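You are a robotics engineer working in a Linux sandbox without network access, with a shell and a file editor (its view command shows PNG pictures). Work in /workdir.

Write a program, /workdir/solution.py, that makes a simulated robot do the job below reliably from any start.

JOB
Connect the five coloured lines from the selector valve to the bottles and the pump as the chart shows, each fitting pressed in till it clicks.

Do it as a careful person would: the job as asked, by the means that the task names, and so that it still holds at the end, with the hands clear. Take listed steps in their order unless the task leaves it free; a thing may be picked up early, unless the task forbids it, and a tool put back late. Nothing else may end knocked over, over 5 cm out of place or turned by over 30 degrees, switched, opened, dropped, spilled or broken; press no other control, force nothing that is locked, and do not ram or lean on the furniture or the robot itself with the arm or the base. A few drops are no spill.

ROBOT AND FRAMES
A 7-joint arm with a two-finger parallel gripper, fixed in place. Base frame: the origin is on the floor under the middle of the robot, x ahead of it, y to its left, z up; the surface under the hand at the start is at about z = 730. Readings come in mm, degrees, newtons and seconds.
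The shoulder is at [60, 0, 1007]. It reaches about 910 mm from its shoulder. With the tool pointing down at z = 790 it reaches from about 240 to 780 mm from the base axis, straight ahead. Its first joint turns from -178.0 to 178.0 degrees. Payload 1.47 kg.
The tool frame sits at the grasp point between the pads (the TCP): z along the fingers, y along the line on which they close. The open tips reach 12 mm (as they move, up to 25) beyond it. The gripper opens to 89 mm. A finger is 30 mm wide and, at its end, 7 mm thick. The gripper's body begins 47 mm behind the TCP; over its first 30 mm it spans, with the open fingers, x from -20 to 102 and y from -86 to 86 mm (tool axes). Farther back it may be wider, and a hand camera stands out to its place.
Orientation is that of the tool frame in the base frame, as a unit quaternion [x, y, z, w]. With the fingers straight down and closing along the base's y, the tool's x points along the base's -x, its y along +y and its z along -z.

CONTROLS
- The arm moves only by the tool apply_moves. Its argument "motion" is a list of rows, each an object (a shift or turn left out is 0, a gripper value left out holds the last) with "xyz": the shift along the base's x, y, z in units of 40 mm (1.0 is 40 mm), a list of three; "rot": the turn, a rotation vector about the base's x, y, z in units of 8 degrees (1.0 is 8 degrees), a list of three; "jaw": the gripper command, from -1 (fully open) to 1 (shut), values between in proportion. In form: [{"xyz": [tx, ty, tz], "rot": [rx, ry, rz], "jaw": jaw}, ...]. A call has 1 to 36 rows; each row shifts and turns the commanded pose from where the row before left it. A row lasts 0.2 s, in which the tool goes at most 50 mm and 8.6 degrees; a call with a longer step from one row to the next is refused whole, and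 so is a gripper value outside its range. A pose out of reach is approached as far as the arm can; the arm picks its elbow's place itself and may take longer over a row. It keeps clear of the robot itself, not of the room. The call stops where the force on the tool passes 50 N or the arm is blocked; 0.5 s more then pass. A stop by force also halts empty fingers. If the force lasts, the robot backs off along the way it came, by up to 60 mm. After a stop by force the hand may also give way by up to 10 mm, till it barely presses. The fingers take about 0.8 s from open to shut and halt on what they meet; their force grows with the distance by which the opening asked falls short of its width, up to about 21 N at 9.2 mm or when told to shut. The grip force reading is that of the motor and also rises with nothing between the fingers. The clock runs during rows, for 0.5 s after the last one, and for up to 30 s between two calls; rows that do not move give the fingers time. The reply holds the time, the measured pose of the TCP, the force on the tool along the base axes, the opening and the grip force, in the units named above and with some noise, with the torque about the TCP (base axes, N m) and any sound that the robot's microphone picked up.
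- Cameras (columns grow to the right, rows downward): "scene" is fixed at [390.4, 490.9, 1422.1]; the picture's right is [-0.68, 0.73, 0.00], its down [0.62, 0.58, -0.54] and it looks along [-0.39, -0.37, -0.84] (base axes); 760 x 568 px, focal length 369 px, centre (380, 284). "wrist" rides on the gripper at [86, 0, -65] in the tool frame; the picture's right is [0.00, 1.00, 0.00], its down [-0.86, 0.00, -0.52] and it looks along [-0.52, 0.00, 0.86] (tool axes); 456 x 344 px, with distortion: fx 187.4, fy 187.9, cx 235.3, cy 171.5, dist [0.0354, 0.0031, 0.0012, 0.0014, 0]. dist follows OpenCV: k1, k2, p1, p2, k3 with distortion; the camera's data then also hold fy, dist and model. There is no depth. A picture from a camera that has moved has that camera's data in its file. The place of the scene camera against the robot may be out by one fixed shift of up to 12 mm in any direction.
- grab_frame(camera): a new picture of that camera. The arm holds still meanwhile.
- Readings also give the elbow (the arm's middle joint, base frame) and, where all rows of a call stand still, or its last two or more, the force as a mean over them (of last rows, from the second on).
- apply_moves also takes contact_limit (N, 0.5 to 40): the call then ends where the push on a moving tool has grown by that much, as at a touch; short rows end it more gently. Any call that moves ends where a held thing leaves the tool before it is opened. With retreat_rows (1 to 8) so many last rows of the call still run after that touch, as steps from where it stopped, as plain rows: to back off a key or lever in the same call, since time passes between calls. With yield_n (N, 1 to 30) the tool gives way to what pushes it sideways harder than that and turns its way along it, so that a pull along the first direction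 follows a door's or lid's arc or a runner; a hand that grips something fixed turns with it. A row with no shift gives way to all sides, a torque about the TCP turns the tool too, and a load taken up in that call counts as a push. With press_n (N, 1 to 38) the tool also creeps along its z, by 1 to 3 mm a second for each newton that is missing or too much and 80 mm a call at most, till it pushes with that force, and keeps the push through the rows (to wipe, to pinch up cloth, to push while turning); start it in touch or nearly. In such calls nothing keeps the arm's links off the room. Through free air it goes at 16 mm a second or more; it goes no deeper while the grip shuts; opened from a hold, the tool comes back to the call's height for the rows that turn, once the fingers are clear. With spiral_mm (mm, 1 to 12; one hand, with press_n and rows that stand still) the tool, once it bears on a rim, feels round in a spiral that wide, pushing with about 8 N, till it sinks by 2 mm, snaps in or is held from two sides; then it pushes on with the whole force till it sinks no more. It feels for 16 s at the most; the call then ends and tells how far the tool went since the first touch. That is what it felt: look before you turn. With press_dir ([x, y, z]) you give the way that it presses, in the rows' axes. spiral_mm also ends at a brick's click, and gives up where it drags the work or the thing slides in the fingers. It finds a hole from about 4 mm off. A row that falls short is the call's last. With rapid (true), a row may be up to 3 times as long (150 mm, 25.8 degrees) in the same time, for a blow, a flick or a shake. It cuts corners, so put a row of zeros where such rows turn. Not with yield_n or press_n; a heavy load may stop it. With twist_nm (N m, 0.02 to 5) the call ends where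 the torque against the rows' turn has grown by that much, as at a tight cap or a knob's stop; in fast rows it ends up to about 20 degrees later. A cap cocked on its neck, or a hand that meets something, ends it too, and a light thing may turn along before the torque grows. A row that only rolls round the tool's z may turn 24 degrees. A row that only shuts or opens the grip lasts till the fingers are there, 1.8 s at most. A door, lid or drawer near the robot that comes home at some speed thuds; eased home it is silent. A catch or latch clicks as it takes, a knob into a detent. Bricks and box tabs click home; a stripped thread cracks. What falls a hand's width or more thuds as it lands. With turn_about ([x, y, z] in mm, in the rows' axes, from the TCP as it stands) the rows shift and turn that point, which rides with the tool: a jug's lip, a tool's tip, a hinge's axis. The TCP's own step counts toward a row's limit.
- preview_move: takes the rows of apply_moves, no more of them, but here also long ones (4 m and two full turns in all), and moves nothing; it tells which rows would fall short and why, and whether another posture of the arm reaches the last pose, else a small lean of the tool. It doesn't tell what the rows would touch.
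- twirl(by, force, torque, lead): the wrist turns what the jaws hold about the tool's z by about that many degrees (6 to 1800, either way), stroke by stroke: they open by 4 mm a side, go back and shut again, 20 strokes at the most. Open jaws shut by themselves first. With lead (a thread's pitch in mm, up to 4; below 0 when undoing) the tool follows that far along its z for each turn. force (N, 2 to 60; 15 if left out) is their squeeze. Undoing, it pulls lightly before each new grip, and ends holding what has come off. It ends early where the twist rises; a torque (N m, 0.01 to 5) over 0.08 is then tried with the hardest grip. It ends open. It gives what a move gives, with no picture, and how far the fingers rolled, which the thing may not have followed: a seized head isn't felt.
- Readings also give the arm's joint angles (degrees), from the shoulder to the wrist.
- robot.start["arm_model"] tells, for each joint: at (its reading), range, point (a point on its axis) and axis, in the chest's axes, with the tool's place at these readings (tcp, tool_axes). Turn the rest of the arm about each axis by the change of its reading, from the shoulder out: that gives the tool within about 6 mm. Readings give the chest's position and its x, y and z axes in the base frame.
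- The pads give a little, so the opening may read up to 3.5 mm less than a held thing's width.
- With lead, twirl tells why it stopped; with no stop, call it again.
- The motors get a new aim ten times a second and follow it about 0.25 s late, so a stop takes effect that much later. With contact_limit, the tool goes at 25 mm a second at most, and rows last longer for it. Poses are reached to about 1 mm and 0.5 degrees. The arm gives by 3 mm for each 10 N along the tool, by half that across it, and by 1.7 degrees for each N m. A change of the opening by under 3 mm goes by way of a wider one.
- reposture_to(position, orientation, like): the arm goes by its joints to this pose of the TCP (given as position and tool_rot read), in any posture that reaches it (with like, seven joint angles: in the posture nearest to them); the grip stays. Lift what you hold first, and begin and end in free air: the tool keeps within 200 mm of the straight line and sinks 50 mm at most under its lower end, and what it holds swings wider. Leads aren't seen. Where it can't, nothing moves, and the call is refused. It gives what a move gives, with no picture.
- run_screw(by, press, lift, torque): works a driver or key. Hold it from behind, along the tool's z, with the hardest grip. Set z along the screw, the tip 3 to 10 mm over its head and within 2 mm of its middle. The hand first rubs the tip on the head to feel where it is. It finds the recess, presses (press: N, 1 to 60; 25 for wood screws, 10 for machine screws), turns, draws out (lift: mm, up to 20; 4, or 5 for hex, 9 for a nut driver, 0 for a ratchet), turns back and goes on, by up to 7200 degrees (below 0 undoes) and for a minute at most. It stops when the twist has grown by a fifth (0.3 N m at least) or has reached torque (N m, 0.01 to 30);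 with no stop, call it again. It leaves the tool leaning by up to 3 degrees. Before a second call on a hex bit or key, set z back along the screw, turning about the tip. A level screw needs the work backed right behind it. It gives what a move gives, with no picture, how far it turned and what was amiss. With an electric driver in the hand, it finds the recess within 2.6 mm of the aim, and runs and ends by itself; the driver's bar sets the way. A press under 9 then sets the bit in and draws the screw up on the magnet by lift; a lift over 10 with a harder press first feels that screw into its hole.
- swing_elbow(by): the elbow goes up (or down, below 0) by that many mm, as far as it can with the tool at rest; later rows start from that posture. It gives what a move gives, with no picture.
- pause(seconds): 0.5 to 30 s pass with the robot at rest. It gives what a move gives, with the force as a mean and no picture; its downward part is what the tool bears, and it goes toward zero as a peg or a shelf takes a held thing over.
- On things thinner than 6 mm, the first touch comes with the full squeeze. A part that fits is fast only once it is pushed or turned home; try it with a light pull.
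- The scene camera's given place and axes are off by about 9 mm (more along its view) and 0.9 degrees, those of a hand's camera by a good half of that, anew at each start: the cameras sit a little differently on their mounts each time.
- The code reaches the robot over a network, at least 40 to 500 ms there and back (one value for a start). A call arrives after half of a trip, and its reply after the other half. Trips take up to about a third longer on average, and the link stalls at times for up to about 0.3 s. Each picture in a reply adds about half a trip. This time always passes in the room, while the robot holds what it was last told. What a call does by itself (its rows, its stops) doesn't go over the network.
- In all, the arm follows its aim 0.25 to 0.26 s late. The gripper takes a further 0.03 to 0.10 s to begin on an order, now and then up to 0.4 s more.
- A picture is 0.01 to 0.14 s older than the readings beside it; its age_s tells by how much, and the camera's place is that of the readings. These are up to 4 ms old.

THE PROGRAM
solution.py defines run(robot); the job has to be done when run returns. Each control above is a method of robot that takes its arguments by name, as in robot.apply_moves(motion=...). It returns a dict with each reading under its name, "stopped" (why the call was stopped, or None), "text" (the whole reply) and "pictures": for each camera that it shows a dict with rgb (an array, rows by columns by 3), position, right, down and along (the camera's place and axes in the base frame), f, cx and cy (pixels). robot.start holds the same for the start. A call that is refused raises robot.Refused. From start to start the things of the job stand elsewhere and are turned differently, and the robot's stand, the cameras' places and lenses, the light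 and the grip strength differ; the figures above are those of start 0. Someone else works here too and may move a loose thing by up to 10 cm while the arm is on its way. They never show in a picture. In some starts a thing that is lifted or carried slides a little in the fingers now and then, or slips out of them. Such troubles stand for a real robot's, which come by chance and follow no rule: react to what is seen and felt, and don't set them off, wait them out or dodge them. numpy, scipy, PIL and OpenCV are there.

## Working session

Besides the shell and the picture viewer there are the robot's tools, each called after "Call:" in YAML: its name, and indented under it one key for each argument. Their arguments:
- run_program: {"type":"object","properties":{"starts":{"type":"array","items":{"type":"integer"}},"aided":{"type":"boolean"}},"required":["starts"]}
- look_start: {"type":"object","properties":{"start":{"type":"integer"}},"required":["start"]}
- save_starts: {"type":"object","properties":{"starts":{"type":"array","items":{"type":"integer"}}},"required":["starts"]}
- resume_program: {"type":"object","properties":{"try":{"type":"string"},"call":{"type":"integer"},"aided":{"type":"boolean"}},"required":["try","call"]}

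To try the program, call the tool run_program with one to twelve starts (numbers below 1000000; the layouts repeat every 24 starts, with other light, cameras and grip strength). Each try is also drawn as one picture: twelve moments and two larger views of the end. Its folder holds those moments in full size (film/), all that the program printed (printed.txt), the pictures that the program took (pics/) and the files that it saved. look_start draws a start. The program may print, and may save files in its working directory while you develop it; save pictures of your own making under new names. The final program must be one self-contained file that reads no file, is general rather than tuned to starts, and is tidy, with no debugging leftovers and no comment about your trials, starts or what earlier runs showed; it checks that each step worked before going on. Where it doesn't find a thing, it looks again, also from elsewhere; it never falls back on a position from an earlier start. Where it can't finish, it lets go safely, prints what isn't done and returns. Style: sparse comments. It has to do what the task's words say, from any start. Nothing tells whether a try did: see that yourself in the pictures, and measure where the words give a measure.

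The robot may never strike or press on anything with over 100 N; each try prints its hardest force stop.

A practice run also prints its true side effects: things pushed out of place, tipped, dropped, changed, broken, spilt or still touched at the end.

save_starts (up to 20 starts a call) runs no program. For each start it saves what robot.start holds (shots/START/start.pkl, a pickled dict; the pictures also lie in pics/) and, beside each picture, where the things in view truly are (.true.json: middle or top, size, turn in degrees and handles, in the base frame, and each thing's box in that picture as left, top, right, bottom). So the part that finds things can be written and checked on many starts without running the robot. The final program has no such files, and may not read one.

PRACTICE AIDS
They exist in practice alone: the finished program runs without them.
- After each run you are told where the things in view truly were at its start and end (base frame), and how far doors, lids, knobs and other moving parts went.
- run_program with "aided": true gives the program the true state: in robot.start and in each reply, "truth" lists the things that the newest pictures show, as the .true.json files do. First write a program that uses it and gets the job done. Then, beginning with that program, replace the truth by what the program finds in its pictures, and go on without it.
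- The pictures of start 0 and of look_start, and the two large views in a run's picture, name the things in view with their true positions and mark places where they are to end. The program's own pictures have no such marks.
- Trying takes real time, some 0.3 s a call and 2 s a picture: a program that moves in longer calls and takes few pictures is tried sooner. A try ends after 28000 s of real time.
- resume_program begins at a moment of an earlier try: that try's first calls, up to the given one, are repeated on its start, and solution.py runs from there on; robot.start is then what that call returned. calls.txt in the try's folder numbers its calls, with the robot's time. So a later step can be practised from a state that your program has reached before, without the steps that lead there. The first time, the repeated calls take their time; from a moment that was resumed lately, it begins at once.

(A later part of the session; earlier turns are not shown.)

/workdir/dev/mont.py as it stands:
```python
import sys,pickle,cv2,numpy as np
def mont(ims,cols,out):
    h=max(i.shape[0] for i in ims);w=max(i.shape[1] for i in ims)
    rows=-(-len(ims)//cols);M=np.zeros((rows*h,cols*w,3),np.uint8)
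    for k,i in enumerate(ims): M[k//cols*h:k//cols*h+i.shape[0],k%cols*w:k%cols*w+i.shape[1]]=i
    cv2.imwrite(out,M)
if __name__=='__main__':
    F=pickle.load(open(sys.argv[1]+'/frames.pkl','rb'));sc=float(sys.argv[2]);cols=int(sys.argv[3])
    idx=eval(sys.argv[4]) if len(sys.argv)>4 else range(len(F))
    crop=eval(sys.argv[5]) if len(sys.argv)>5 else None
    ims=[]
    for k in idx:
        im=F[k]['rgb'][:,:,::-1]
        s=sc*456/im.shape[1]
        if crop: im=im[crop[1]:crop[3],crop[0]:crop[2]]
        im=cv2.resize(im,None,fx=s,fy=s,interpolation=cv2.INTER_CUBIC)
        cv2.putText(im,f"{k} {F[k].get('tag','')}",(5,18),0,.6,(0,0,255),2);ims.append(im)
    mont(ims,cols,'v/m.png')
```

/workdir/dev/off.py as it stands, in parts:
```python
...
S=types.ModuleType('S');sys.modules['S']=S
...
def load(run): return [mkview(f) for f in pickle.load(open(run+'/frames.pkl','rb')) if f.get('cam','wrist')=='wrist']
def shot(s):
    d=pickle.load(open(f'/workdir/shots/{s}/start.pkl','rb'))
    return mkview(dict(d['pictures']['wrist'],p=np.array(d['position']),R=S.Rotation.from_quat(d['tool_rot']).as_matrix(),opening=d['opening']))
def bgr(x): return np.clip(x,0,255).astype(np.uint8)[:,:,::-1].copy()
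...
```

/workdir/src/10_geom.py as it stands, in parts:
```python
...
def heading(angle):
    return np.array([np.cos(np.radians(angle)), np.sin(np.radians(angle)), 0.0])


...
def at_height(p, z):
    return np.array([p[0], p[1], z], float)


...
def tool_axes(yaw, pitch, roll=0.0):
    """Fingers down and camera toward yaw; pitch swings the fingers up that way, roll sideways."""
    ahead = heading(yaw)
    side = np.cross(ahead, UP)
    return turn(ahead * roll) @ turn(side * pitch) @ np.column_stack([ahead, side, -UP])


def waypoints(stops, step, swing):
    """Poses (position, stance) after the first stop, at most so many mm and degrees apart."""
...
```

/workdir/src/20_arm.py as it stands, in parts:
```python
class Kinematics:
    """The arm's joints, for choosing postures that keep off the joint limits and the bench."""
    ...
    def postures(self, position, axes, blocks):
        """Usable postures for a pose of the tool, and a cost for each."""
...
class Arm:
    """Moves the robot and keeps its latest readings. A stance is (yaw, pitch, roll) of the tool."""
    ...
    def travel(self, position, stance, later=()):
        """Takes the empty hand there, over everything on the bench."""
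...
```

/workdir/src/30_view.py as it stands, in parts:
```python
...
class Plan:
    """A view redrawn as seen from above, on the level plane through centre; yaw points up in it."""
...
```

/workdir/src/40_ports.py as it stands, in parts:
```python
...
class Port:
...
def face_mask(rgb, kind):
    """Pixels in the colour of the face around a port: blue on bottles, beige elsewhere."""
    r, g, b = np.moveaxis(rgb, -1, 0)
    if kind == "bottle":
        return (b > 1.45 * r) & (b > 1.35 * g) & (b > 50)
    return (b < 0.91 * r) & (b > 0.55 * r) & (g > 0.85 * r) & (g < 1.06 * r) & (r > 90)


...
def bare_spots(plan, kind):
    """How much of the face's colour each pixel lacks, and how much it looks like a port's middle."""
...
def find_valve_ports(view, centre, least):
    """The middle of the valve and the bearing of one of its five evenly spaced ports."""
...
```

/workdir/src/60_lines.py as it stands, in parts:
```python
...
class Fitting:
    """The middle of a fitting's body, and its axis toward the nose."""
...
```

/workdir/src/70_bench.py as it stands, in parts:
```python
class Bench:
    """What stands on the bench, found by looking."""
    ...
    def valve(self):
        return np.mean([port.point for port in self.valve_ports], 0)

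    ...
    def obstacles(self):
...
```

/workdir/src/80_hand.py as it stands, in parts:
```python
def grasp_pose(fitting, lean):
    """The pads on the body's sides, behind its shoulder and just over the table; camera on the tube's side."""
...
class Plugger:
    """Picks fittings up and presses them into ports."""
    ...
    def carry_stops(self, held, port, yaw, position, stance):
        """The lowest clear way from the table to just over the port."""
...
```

Call:
run_program:
  starts: [0,1,5]
  aided: true

```text
start 0: the program ran to its end; ended at 152 s after 108 calls; force stops 0; side effects: none; picture: runs/012_start0/film.png
truly, at the start (base frame, mm): red line middle [60.0, 425.0, 732.0]; red fitting middle [-88.0, 559.0, 736.0], turned 48.0 degrees; red fitting middle [208.0, 290.0, 736.0], turned 48.0 degrees; white line middle [133.0, 443.0, 732.0]; white fitting middle [-15.0, 577.0, 736.0], turned 48.0 degrees; white fitting middle [282.0, 309.0, 736.0], turned 48.0 degrees; yellow line middle [102.0, 498.0, 732.0]; yellow fitting middle [-40.0, 639.0, 736.0], turned 45.0 degrees; yellow fitting middle [243.0, 356.0, 736.0], turned 45.0 degrees; blue line middle [136.0, 515.0, 732.0]; blue fitting middle [-5.0, 657.0, 736.0], turned 45.0 degrees; blue fitting middle [278.0, 374.0, 736.0], turned 45.0 degrees; green line middle [151.0, 562.0, 732.0]; green fitting middle [7.0, 701.0, 736.0], turned 46.0 degrees; green fitting middle [294.0, 422.0, 736.0], turned 46.0 degrees
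truly, at the end (base frame, mm): red line middle [60.0, 425.0, 732.0]; red fitting middle [-88.0, 559.0, 736.0], turned 48.0 degrees; red fitting middle [208.0, 290.0, 736.0], turned 48.0 degrees; white line middle [133.0, 443.0, 732.0]; white fitting middle [-15.0, 577.0, 736.0], turned 48.0 degrees; white fitting middle [282.0, 309.0, 736.0], turned 48.0 degrees; yellow line middle [102.0, 498.0, 732.0]; yellow fitting middle [-40.0, 639.0, 736.0], turned 45.0 degrees; yellow fitting middle [243.0, 356.0, 736.0], turned 45.0 degrees; blue line middle [136.0, 515.0, 732.0]; blue fitting middle [-5.0, 657.0, 736.0], turned 45.0 degrees; blue fitting middle [278.0, 374.0, 736.0], turned 45.0 degrees; green line middle [151.0, 562.0, 732.0]; green fitting middle [7.0, 701.0, 736.0], turned 46.0 degrees; green fitting middle [294.0, 422.0, 736.0], turned 46.0 degrees; line chart middle [472.0, 772.0, 863.0], turned -34.0 degrees
[7 9s v1] valve? [244.53 602.96 790.  ] (array([242.53, 601.96, 790.  ]), 44)
[13 17s v2] digits [0.71 0.85]
[19 25s v3] calib 10 0.014 [-1.1   3.34  0.68 -0.37 -0.31 -0.05] [238.13 597.4  787.37]
[25 34s v4] calib 15 0.013 [-2.75  4.35 -1.06 -0.29 -0.26 -0.02] [236.53 597.22 790.5 ]
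[30 40s v5] calib 20 0.043 [-2.74  3.6  -0.24 -0.46 -0.22  0.06] [236.71 597.29 790.56]
[37 50s v6] calib 25 0.037 [-2.85  4.38 -0.65 -0.25 -0.2  -0.13] [236.71 597.27 790.28]
[49 67s v8] port? bottle [351.71 337.27 840.  ] [352.87 338.63 840.  ]
[55 75s v9] port? bottle [372.71 451.27 840.  ] [372.64 453.3  840.  ]
[60 81s v10] port? pump [285.71 487.27 830.  ] [286.37 488.64 830.  ]
[67 90s v11] port? bottle [155.71 684.27 840.  ] [154.82 685.17 840.  ]
[72 98s v12] port? bottle [ 95.71 745.27 840.  ] [ 94.66 745.08 840.  ]
[72 98s v12] calib 56 0.055 [-2.57  4.94 -0.68 -0.12 -0.25 -0.45] [236.73 597.28 790.32]
[72 98s v12] [array([352.69, 338.52, 840.41]), array([372.43, 453.07, 840.57]), array([286.2 , 488.48, 830.28]), array([154.74, 685.02, 840.15]), array([ 94.58, 744.85, 840.41])]
[82 113s v14] white 3 [([-15.0, 577.0, 736.0], 48.0, 90), ([282.0, 309.0, 736.0], 48.0, 90)]
[82 113s v14] rooms [107. 109. 110.]
[82 113s v14] plug yaw 50.0 12.5
[83 115s v14] TROUBLE the arm has no way there
[87 120s v15] red 2 [([-88.0, 559.0, 736.0], 48.0, 90), ([208.0, 290.0, 736.0], 48.0, 90)]
[87 120s v15] rooms [82. 82. 82.]
[87 120s v15] plug yaw 75.0 13.7
[88 122s v15] TROUBLE the arm has no way there
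[92 128s v16] yellow 4 [([-40.0, 639.0, 736.0], 45.0, 90), ([243.0, 356.0, 736.0], 45.0, 90)]
[92 128s v16] rooms [82. 82. 82.]
[92 128s v16] plug yaw 30.0 11.7
[93 129s v16] TROUBLE the arm has no way there
[97 135s v17] blue 1 [([-5.0, 657.0, 736.0], 45.0, 90), ([278.0, 374.0, 736.0], 45.0, 90)]
[97 135s v17] rooms [24. 26. 21.]
[97 135s v17] plug yaw 75.0 13.9
[98 137s v17] TROUBLE the arm has no way there
[102 142s v18] green 5 [([7.0, 701.0, 736.0], 46.0, 90), ([294.0, 422.0, 736.0], 46.0, 90)]
[102 142s v18] rooms [4. 5. 7.]
[102 142s v18] plug yaw 60.0 13.3
[103 144s v18] TROUBLE the arm has no way there
[108 151s v19] real time 69 cpu 14

start 1: the program ran to its end; ended at 81 s after 63 calls; force stops 0; side effects: none; picture: runs/012_start1/film.png
truly, at the start (base frame, mm): red line middle [202.0, 430.0, 732.0]; red fitting middle [64.0, 576.0, 736.0], turned 43.0 degrees; red fitting middle [339.0, 284.0, 736.0], turned 43.0 degrees; white line middle [225.0, 463.0, 732.0]; white fitting middle [84.0, 605.0, 736.0], turned 45.0 degrees; white fitting middle [367.0, 322.0, 736.0], turned 45.0 degrees; yellow line middle [243.0, 498.0, 732.0]; yellow fitting middle [102.0, 639.0, 736.0], turned 45.0 degrees; yellow fitting middle [385.0, 356.0, 736.0], turned 45.0 degrees; blue line middle [278.0, 515.0, 732.0]; blue fitting middle [136.0, 657.0, 736.0], turned 45.0 degrees; blue fitting middle [419.0, 374.0, 736.0], turned 45.0 degrees; green line middle [292.0, 557.0, 732.0]; green fitting middle [146.0, 695.0, 736.0], turned 47.0 degrees; green fitting middle [437.0, 420.0, 736.0], turned 47.0 degrees
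truly, at the end (base frame, mm): red line middle [202.0, 430.0, 732.0]; red fitting middle [64.0, 576.0, 736.0], turned 43.0 degrees; red fitting middle [339.0, 284.0, 736.0], turned 43.0 degrees; white line middle [225.0, 463.0, 732.0]; white fitting middle [84.0, 605.0, 736.0], turned 45.0 degrees; white fitting middle [367.0, 322.0, 736.0], turned 45.0 degrees; yellow line middle [243.0, 498.0, 732.0]; yellow fitting middle [102.0, 639.0, 736.0], turned 45.0 degrees; yellow fitting middle [385.0, 356.0, 736.0], turned 45.0 degrees; blue line middle [278.0, 515.0, 732.0]; blue fitting middle [136.0, 657.0, 736.0], turned 45.0 degrees; blue fitting middle [419.0, 374.0, 736.0], turned 45.0 degrees; green line middle [292.0, 557.0, 732.0]; green fitting middle [146.0, 695.0, 736.0], turned 47.0 degrees; green fitting middle [437.0, 420.0, 736.0], turned 47.0 degrees
[8 10s v1] valve? [388.54 605.86 790.  ] (array([387.54, 606.86, 790.  ]), 45)
[14 17s v2] valve? [142.54 779.86 790.  ] None
[21 26s v3] valve? [381.28 606.74 790.  ] (array([379.28, 612.74, 790.  ]), 45)
[36 45s v5] valve? [379.3  603.59 790.  ] (array([395.3 , 605.59, 790.  ]), 45)
[44 56s v6] valve? [109.3  783.59 790.  ] None
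[61 78s v7] REFUSED reposture_to it found no way there; nothing moved
Traceback (most recent call last):
  File "solution.py", line 818, in run
    try: _run(_Spy(robot))
         ~~~~^^^^^^^^^^^^^
  File "solution.py", line 755, in run
    b = Bench(arm, camera)
  File "solution.py", line 531, in __init__
    self.ports = self.seek_valve()
                 ~~~~~~~~~~~~~~~^^
  File "solution.py", line 549, in seek_valve
    view = self.camera.look_at(spot, 400, yaw, 31)
  File "solution.py", line 290, in look_at
    self.arm.travel(position, (yaw, pitch, 0.0))
    ~~~~~~~~~~~~~~~^^^^^^^^^^^^^^^^^^^^^^^^^^^^^
  File "solution.py", line 268, in travel
    self.follow(self.route(rise + stops, later) or self.route(rise + upright + stops, later))
    ~~~~~~~~~~~^^^^^^^^^^^^^^^^^^^^^^^^^^^^^^^^^^^^^^^^^^^^^^^^^^^^^^^^^^^^^^^^^^^^^^^^^^^^^^
  File "solution.py", line 257, in follow
    raise Trouble("the hand was held up on its way")
<run_path>.Trouble: the hand was held up on its way
[62 80s v7] real time 33 cpu 4

start 5: the program ran to its end; ended at 26 s after 21 calls; force stops 0; side effects: none; picture: runs/012_start5/film.png
truly, at the start (base frame, mm): red line middle [168.0, 441.0, 732.0]; red fitting middle [33.0, 589.0, 736.0], turned 42.0 degrees; red fitting middle [303.0, 294.0, 736.0], turned 42.0 degrees; white line middle [255.0, 425.0, 732.0]; white fitting middle [122.0, 573.0, 736.0], turned 42.0 degrees; white fitting middle [389.0, 276.0, 736.0], turned 42.0 degrees; yellow line middle [224.0, 498.0, 732.0]; yellow fitting middle [81.0, 637.0, 736.0], turned 46.0 degrees; yellow fitting middle [367.0, 358.0, 736.0], turned 46.0 degrees; blue line middle [259.0, 519.0, 732.0]; blue fitting middle [113.0, 655.0, 736.0], turned 47.0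 degrees; blue fitting middle [406.0, 383.0, 736.0], turned 47.0 degrees; green line middle [304.0, 551.0, 732.0]; green fitting middle [167.0, 697.0, 736.0], turned 43.0 degrees; green fitting middle [442.0, 406.0, 736.0], turned 43.0 degrees
truly, at the end (base frame, mm): red line middle [168.0, 441.0, 732.0]; red fitting middle [33.0, 589.0, 736.0], turned 42.0 degrees; red fitting middle [303.0, 294.0, 736.0], turned 42.0 degrees; white line middle [255.0, 425.0, 732.0]; white fitting middle [122.0, 573.0, 736.0], turned 42.0 degrees; white fitting middle [389.0, 276.0, 736.0], turned 42.0 degrees; yellow line middle [224.0, 498.0, 732.0]; yellow fitting middle [81.0, 637.0, 736.0], turned 46.0 degrees; yellow fitting middle [367.0, 358.0, 736.0], turned 46.0 degrees; blue line middle [259.0, 519.0, 732.0]; blue fitting middle [113.0, 655.0, 736.0], turned 47.0 degrees; blue fitting middle [406.0, 383.0, 736.0], turned 47.0 degrees; green line middle [304.0, 551.0, 732.0]; green fitting middle [167.0, 697.0, 736.0], turned 43.0 degrees; green fitting middle [442.0, 406.0, 736.0], turned 43.0 degrees; line chart middle [676.0, 653.0, 863.0], turned -57.0 degrees
[7 8s v1] valve? [378.91 604.89 790.  ] (array([378.91, 604.89, 790.  ]), 45)
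[14 16s v2] digits [0.64 0.76]
[21 25s v3] calib 10 0.019 [ 1.62  2.97  1.22 -0.28  0.38  0.04] [377.89 597.33 791.73]
Traceback (most recent call last):
  File "solution.py", line 818, in run
    try: _run(_Spy(robot))
         ~~~~^^^^^^^^^^^^^
  File "solution.py", line 755, in run
    b = Bench(arm, camera)
  File "solution.py", line 534, in __init__
    self.calibrate()
    ~~~~~~~~~~~~~~^^
  File "solution.py", line 576, in calibrate
    view = self.camera.look_at(self.valve, distance, self.yaw + swing, pitch)
  File "solution.py", line 290, in look_at
    self.arm.travel(position, (yaw, pitch, 0.0))
    ~~~~~~~~~~~~~~~^^^^^^^^^^^^^^^^^^^^^^^^^^^^^
  File "solution.py", line 268, in travel
    self.follow(self.route(rise + stops, later) or self.route(rise + upright + stops, later))
    ~~~~~~~~~~~^^^^^^^^^^^^^^^^^^^^^^^^^^^^^^^^^^^^^^^^^^^^^^^^^^^^^^^^^^^^^^^^^^^^^^^^^^^^^^
  File "solution.py", line 245, in follow
    raise Trouble("the arm has no way there")
<run_path>.Trouble: the arm has no way there
[21 25s v3] real time 12 cpu 2
```

```bash
cd /workdir && python3 dev/mont.py runs/012_start1 1 4; cat > dev/t.py <<'EOF'
from off import *
for s in range(24):
    d=pickle.load(open(f'/workdir/shots/{s}/start.pkl','rb'))
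    k=S.Kinematics(d)
    print(s,k.shoulder,d['position'],d['joint angles'])
print(k.low,k.high);print(k.points);print(k.axes)
EOF
python3 dev/t.py
```

```text
0 [  60.     0.  1007.1] [95.7, 440.2, 1070.1] [83.8, -7.3, 1.4, 108.0, 0.2, 79.3, -94.8]
1 [  60.    0. 1007.] [236.0, 422.4, 1082.6] [65.9, -4.1, 1.4, 102.5, 0.1, 81.6, -112.7]
2 [  60.     0.  1006.9] [282.3, 289.5, 1056.1] [51.7, -22.2, 0.7, 124.2, 0.3, 78.0, -127.8]
3 [  60.    -0.1 1007. ] [164.4, 324.6, 1080.5] [67.8, -26.7, 3.3, 123.7, 1.5, 83.0, -109.4]
4 [  60.     0.  1006.8] [311.5, 367.0, 1046.5] [54.8, -6.7, 0.7, 111.3, 0.1, 75.5, -124.5]
5 [  60.1    0.  1007. ] [158.7, 493.8, 1098.3] [77.8, 5.5, 1.0, 88.9, -0.1, 85.6, -101.2]
6 [  60.     0.2 1007. ] [-256.9, 468.3, 997.2] [88.0, 23.2, 44.9, 88.9, -16.8, 74.8, -45.0]
7 [  60.    0. 1007.] [-52.4, 476.1, 1025.8] [103.0, 2.1, 0.2, 104.8, 0.0, 73.1, -76.7]
8 [  60.    -0.1 1007.1] [-132.7, 408.2, 1011.2] [114.5, -4.9, 0.7, 115.1, 0.1, 69.8, -64.8]
9 [  59.7   -0.1 1007. ] [5.2, 364.8, 1046.2] [98.6, -21.4, -0.1, 125.1, 0.0, 76.3, -81.4]
10 [  59.9    0.1 1006.9] [375.3, 218.0, 1069.0] [55.4, -19.6, -17.3, 118.9, -5.8, 79.9, -139.9]
11 [  59.9    0.1 1006.9] [400.2, 353.2, 1086.0] [44.7, 2.5, 1.5, 94.4, -0.1, 83.1, -133.9]
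12 [  59.9    0.  1006.9] [-80.9, 418.1, 1035.1] [107.7, -7.3, 0.9, 113.7, 0.1, 73.6, -71.5]
13 [  59.9   -0.1 1007. ] [-91.3, 425.7, 1055.4] [106.3, -5.4, 3.1, 108.4, 0.3, 77.0, -70.7]
14 [  60.2    0.1 1007.1] [184.9, 470.7, 1033.7] [74.2, 1.6, 0.9, 104.1, 0.0, 74.3, -104.8]
15 [  60.     0.  1006.9] [81.3, 445.0, 997.3] [87.2, -5.6, 0.1, 118.2, 0.0, 67.5, -92.7]
16 [  60.1   -0.3 1006.9] [50.5, 402.9, 1056.9] [91.0, -14.8, 0.3, 117.5, 0.1, 77.2, -88.7]
17 [  59.9    0.  1007.1] [-81.9, 515.1, 996.0] [105.2, 11.4, 0.2, 98.0, 0.0, 70.6, -74.6]
18 [  59.8    0.  1007.1] [72.0, 356.6, 1033.1] [86.4, -23.7, 1.4, 129.1, 0.6, 74.6, -92.5]
19 [  59.9    0.  1007.3] [-34.7, 368.7, 1018.6] [104.0, -18.8, 0.3, 127.4, 0.1, 71.4, -75.7]
20 [  60.1    0.  1006.8] [305.8, 390.6, 1031.1] [57.1, -3.4, 0.7, 110.1, 0.0, 73.2, -122.2]
21 [  60.     0.1 1007. ] [149.7, 338.9, 1063.7] [76.0, -25.0, -0.7, 125.2, -0.3, 79.8, -104.6]
22 [  60.     0.1 1007. ] [-2.1, 364.2, 1064.6] [99.2, -21.2, 0.4, 122.0, 0.1, 79.3, -80.5]
23 [  59.9    0.  1007. ] [72.4, 487.8, 1028.8] [88.1, 1.8, 0.4, 104.7, 0.0, 73.5, -91.4]
[-175. -116. -175.   -3. -175.  -95. -175.] [175. 118. 175. 181. 175. 178. 175.]
[[  59.9    0.  1007. ]
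 [  59.9    0.  1007. ]
 [  60.2    9.1 1299.9]
 [  61.5   61.5 1298.2]
 [  70.3  411.8 1275.4]
 [  70.3  411.8 1275.4]
 [  72.3  487.8 1178.4]]
[[ 0.    0.    1.  ]
 [-1.    0.03  0.  ]
 [ 0.    0.03  1.  ]
 [-1.    0.03  0.  ]
 [ 0.02  0.96 -0.28]
 [-1.    0.03 -0.  ]
 [ 0.    0.   -1.  ]]
```

View /workdir/v/m.png

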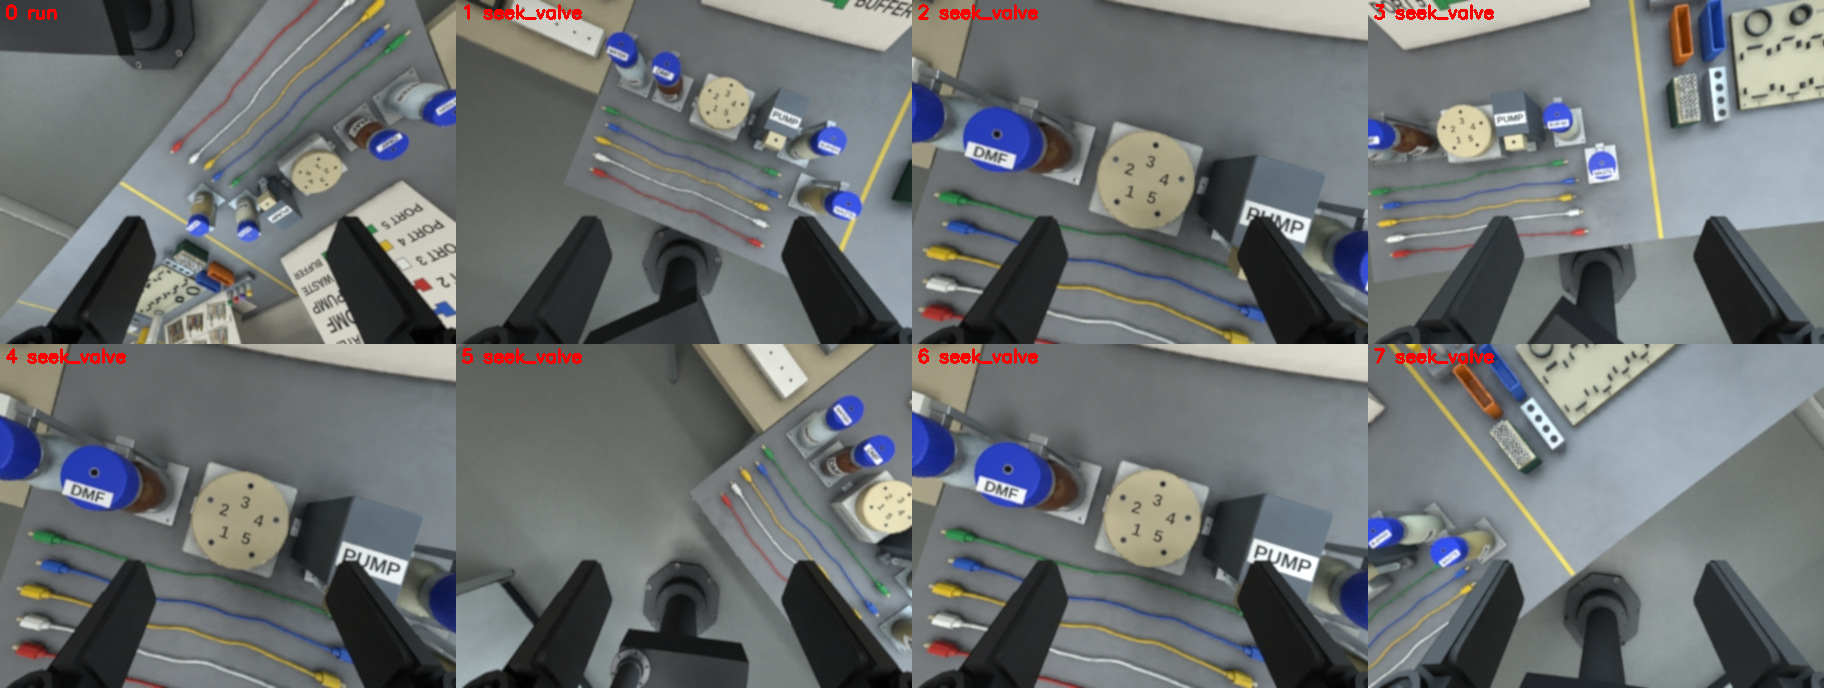

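```bash
cd /workdir && cat > dev/t.py <<'EOF'
from off import *
ims=[]
for run,k,c in (('012_start1',2,(378,597,790)),('012_start1',4,(378,597,790)),('012_start5',2,(378,597,790)),('012_start0',2,(237,597,790))):
    v=load('runs/'+run)[k]
    p=S.Plan(v,np.array(c,float),70,1.0)
    lack,sc=S.bare_spots(p,'valve')
    print(np.median(p.rgb[p.radius<45],0),np.median(v.f['rgb'][160:200,215:255].reshape(-1,3),0),S.face_mask(p.rgb,'valve').sum(),sc.max(),S.find_valve_ports(v,np.array(c,float),0.3))
    g=lambda x:np.repeat(np.clip(x*255,0,255).astype(np.uint8)[...,None],3,2)
    ims+=[cv2.resize(i,None,fx=2,fy=2) for i in (bgr(p.rgb),g(S.face_mask(p.rgb,'valve')),g(lack),g(sc))]
mont(ims,4,'v/m.png')
d=pickle.load(open(f'/workdir/shots/0/start.pkl','rb'))
k=S.Kinematics(d)
for yaw in range(-90,271,15):
    for pos in ([-15,577,795],[282,309,795]):
        q,c=k.postures(np.array(pos,float),S.tool_axes(yaw,-20),[])
        print(yaw,len(q),q[c.argmin()].round() if len(q) else '',c.min().round() if len(q) else '',end='   |  ')
    print()
EOF
python3 dev/t.py
```

```text
[170.69 158.18 129.32] [166. 160. 132.] 10140 0.70746535 None
[167.34 155.06 126.75] [163. 157. 129.] 10090 0.7101256 None
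[201.17 187.6  155.91] [199. 188. 160.] 9274 0.83196974 (array([378., 597., 790.]), 45)
[182.44 169.63 139.  ] [178. 169. 137.] 8602 0.69172436 (array([237., 597., 790.]), 45)
-90 236 [  87.   27.    9.  120.  -23.   15. -154.] 10.0   |  -90 285 [ 57.  -1.  -1. 156.  53.  14.  96.] 0.0   |  
-75 263 [ 81.  47.  27.  81. 152. -38.  11.] 74.0   |  -75 281 [  36.   19.    0.  128. -142.  -31. -102.] 0.0   |  
-60 209 [ 96.  27.   1. 119.  24.  18. 135.] 0.0   |  -60 283 [ 49.   1.   0. 150.  43.  29.  71.] 0.0   |  
-45 220 [ 96.  27.   0. 115.  31.  25. 114.] 0.0   |  -45 281 [  37.   27.    1.  117. -151.  -43. -121.] 0.0   |  
-30 223 [ 94.  29.   0. 111.  32.  32.  98.] 0.0   |  -30 284 [ 47.   6.  -1. 142.  31.  41.  51.] 0.0   |  
-15 199 [ 92.  31.   1. 107.  30.  40.  85.] 0.0   |  -15 285 [ 46.   8.   1. 138.  25.  46.  42.] 0.0   |  
0 132 [ 91.  34.   0. 101.  27.  48.  73.] 0.0   |  0 276 [ 48.  10.  -0. 135.  19.  50.  33.] 0.0   |  
15 138 [91. 37. -0. 95. 24. 56. 61.] 0.0   |  15 277 [ 48.  12.   0. 132.  14.  54.  24.] 0.0   |  
30 143 [91. 40.  0. 88. 20. 63. 50.] 0.0   |  30 280 [ 51.  14.  -0. 130.   8.  56.  15.] 0.0   |  
45 153 [92. 44. -0. 82. 16. 69. 40.] 0.0   |  45 271 [ 53.  14.  -0. 128.   3.  57.   6.] 0.0   |  
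60 149 [93. 47.  0. 76. 11. 74. 29.] 0.0   |  60 282 [ 55.  14.  -0. 128.  -2.  57.  -4.] 0.0   |  
75 152 [94. 49.  1. 72.  6. 78. 18.] 0.0   |  75 292 [ 58.  14.  -0. 129.  -7.  56. -13.] 0.0   |  
90 148 [94. 50.  5. 70. -1. 80.  8.] 2.0   |  90 293 [ 60.  13.  -1. 131. -12.  54. -22.] 0.0   |  
105 133 [93. 50.  9. 70. -9. 81. -2.] 8.0   |  105 293 [ 61.  11.   0. 134. -18.  51. -31.] 0.0   |  
120 131 [ 92.  50.  13.  72. -16.  79. -12.] 16.0   |  120 296 [ 62.   9.  -0. 137. -23.  47. -40.] 0.0   |  
135 125 [ 92.  48.  15.  76. -22.  76. -23.] 22.0   |  135 291 [ 63.   6.  -0. 141. -29.  42. -49.] 0.0   |  
150 125 [ 92.  45.  16.  81. -27.  72. -34.] 25.0   |  150 301 [ 62.   4.  -0. 145. -35.  37. -59.] 0.0   |  
165 123 [ 91.  42.  16.  88. -31.  66. -44.] 26.0   |  165 307 [ 72.  24.  -0. 121. 147. -39. 114.] 0.0   |  
180 124 [ 92.  38.  15.  94. -34.  59. -56.] 22.0   |  180 304 [ 57.  -0.   0. 153. -47.  23. -80.] 0.0   |  
195 132 [ 93.  35.  13. 100. -36.  51. -67.] 18.0   |  195 306 [ 72.  16.   0. 132. 140. -27.  92.] 0.0   |  
210 162 [ 93.  32.  11. 106. -38.  43. -80.] 11.0   |  210 317 [ 69.  13.   1. 135. 142. -21.  73.] 0.0   |  
225 177 [ 94.  29.   7. 111. -38.  34. -94.] 6.0   |  225 350 [ 56.  11.   7. 135. 153. -17.  42.] 6.0   |  
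240 188 [  95.   28.    4.  115.  -35.   25. -111.] 2.0   |  240 294 [  61.   11.  -16.  135. -153.  -17.  -38.] 25.0   |  
255 209 [  96.   27.    1.  119.  -27.   18. -133.] 0.0   |  255 332 [  41.   12.    0.  135. -145.  -19.  -66.] 0.0   |  
270 236 [  87.   27.    9.  120.  -23.   15. -154.] 10.0   |  270 285 [ 57.  -1.  -1. 156.  53.  14.  96.] 0.0   |  
```

View /workdir/v/m.png

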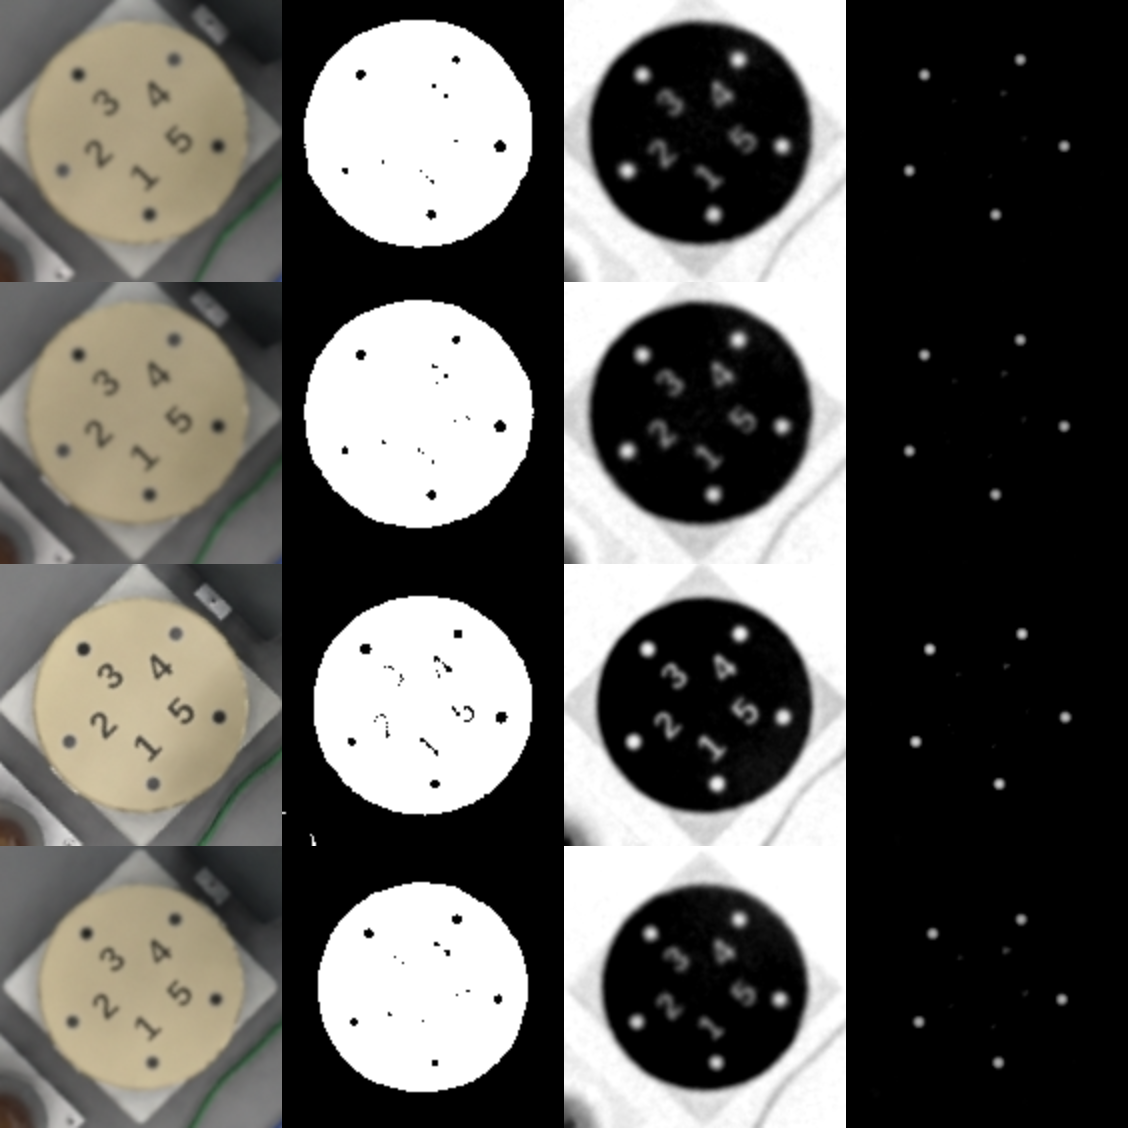

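```bash
cd /workdir && cat > dev/fake.py <<'EOF'
from off import *
import json
class Fake:
    class Refused(Exception): pass
    def __init__(s,n):
        s.start=pickle.load(open(f'/workdir/shots/{n}/start.pkl','rb')); s.r=dict(s.start); s.log=[]
    def reposture_to(s,position,orientation,like):
        s.r.update({'position':position,'tool_rot':orientation,'joint angles':like}); s.log.append(np.array(like)); return s.r
    def apply_moves(s,motion,**k):
        for m in motion:
            s.r['position']=np.array(s.r['position'])+40*np.array(m.get('xyz',(0,0,0)))
            s.r['tool_rot']=(S.Rotation.from_rotvec(8*np.array(m.get('rot',(0,0,0))),degrees=True)*S.Rotation.from_quat(s.r['tool_rot'])).as_quat()
        return s.r
def bench(valve):
    b=S.Bench.__new__(S.Bench); b.yaw=45.; a,l=S.heading(45),S.heading(135); v=np.array([*valve[:2],790.])
    b.valve_ports=[S.Port('valve',v+38*S.heading(45+72*(2-k)),45,str(k+1)) for k in range(5)]
    b.ports=b.valve_ports+[S.Port(k,S.at_height(v+u*a+w*l,z),45,n) for k,u,w,z,n in (('pump',-42,-112,830,'PUMP'),('bottle',-6,-198,840,'BUFFER'),('bottle',-101,-266,840,'WASTE'),('bottle',4,120,840,'DMF'),('bottle',4,205,840,'WATER'))]
    return b
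EOF
cat > dev/t.py <<'EOF'
from fake import *
r=Fake(0);arm=S.Arm(r);b=bench((237,597));arm.blocks+=b.obstacles()
arm.travel(np.array([130.,470,950]),(45,31,0));print(arm.joints)
P=S.Plugger(arm,None,b)
f=S.Fitting('w',np.array([-15,577,736.4]),S.heading(138));port=b.ports[2]
position,stance=S.grasp_pose(f,20);axes=S.tool_axes(*stance)
held=S.Fitting('w',(f.centre-position)@axes,f.axis@axes);print(held)
stops=P.carry_stops(held,port,50,position,stance);print(stops)
for p,s in S.waypoints([(arm.position,arm.stance),(S.at_height(position,920),stance),(position+35*S.UP,stance)]+stops,90,22):
    q,c=arm.kinematics.postures(p,S.tool_axes(*s),arm.blocks)
    print(p,s,len(q),[ (q[m][c[m].argmin()].round(),c[m].min().round()) for m in (q[:,5]>0,q[:,5]<0) if m.any()])
EOF
python3 dev/t.py
```

```text
[ 77.29 -10.32   9.39 139.42 -36.48  32.12  69.99]
Fitting(colour='w', centre=array([-4.6 ,  0.  , 25.89]), axis=array([-0.94,  0.  ,  0.34]))
[(array([ -5.21, 568.18, 804.15]), array([-42., -20.,   0.])), (array([204.25, 552.82, 846.18]), array([50., 70.,  0.])), (array([249.25, 606.44, 834.18]), array([50., 70.,  0.]))]
[102.96 489.64 944.  ] [27.6 20.8  0. ] 234 [(array([ 92.,  -0.,  -0., 125., -25.,  49.,  80.]), np.float64(0.0)), (array([ 90.,  27.,   9.,  87., 153., -62., -98.]), np.float64(8.0))]
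[ 75.92 509.27 938.  ] [10.2 10.6  0. ] 244 [(array([ 92.,   8.,   1., 113., -12.,  58.,  89.]), np.float64(0.0)), (array([ 82.,  41.,  22.,  67., 154., -76., -84.]), np.float64(82.0))]
[ 48.88 528.91 932.  ] [-7.2  0.4  0. ] 244 [(array([ 91.,  13.,  -0., 107.,  -0.,  60.,  99.]), np.float64(0.0)), (array([ 80.,  51.,  30.,  52., 156., -82., -69.]), np.float64(454.0))]
[ 21.83 548.55 926.  ] [-24.6  -9.8   0. ] 235 [(array([ 91.,  14.,  -0., 107.,  11.,  55., 109.]), np.float64(0.0)), (array([  98.,   50.,  -21.,   52., -155.,  -78.,  -76.]), np.float64(134.0))]
[ -5.21 568.18 920.  ] [-42. -20.   0.] 229 [(array([ 92.,  13.,   1., 113.,  21.,  41., 120.]), np.float64(0.0)), (array([  95.,   42.,  -12.,   65., -153.,  -62.,  -61.]), np.float64(15.0))]
[ -5.21 568.18 857.08] [-42. -20.   0.] 226 [(array([ 94.,  19.,  -1., 116.,  26.,  33., 115.]), np.float64(0.0)), (array([  93.,   44.,   -9.,   72., -153.,  -54.,  -64.]), np.float64(8.0))]
[ -5.21 568.18 794.15] [-42. -20.   0.] 220 [(array([ 95.,  26.,  -0., 117.,  33.,  26., 108.]), np.float64(0.0)), (array([  91.,   49.,   -6.,   75., -153.,  -46.,  -67.]), np.float64(3.0))]
[ -5.21 568.18 804.15] [-42. -20.   0.] 219 [(array([ 94.,  25.,   0., 117.,  31.,  27., 109.]), np.float64(0.0)), (array([  91.,   48.,   -6.,   75., -153.,  -47.,  -67.]), np.float64(3.0))]
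[ 29.7  565.62 811.16] [-26.67  -5.     0.  ] 204 [(array([ 92.,  28.,   0., 107.,   6.,  43., 114.]), np.float64(0.0)), (array([  98.,   63.,  -21.,   48., -155.,  -70.,  -73.]), np.float64(67.0))]
[ 64.61 563.06 818.16] [-11.33  10.     0.  ] 107 [(array([ 93.,  30.,   0., 102., -12.,  51., 112.]), np.float64(0.0))]
[ 99.52 560.5  825.16] [ 4. 25.  0.] 206 [(array([ 94.,  28.,   0., 105., -33.,  51., 112.]), np.float64(0.0)), (array([ 91.,  63.,  17.,  50., 138., -75., -71.]), np.float64(54.0))]
[134.43 557.94 832.17] [19.33 40.    0.  ] 178 [(array([ 93.,  24.,   0., 114., -59.,  46., 119.]), np.float64(0.0)), (array([ 91.,  51.,  17.,  79., 117., -64., -61.]), np.float64(32.0))]
[169.34 555.38 839.17] [34.67 55.    0.  ] 164 [(array([ 90.,  21.,   0., 124., -94.,  43., 136.]), np.float64(0.0)), (array([ 92.,  43.,  14., 108.,  86., -57., -37.]), np.float64(20.0))]
[204.25 552.82 846.18] [50. 70.  0.] 179 [(array([  67.,   21.,   18.,  133., -135.,   53.,  155.]), np.float64(47.0)), (array([ 94.,  43.,   0., 129.,  47., -64.,  -6.]), np.float64(0.0))]
[249.25 606.44 834.18] [50. 70.  0.] 187 [(array([  69.,   30.,   11.,  119., -139.,   47.,  154.]), np.float64(17.0)), (array([ 89.,  49.,  -0., 116.,  43., -59., -10.]), np.float64(0.0))]
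```

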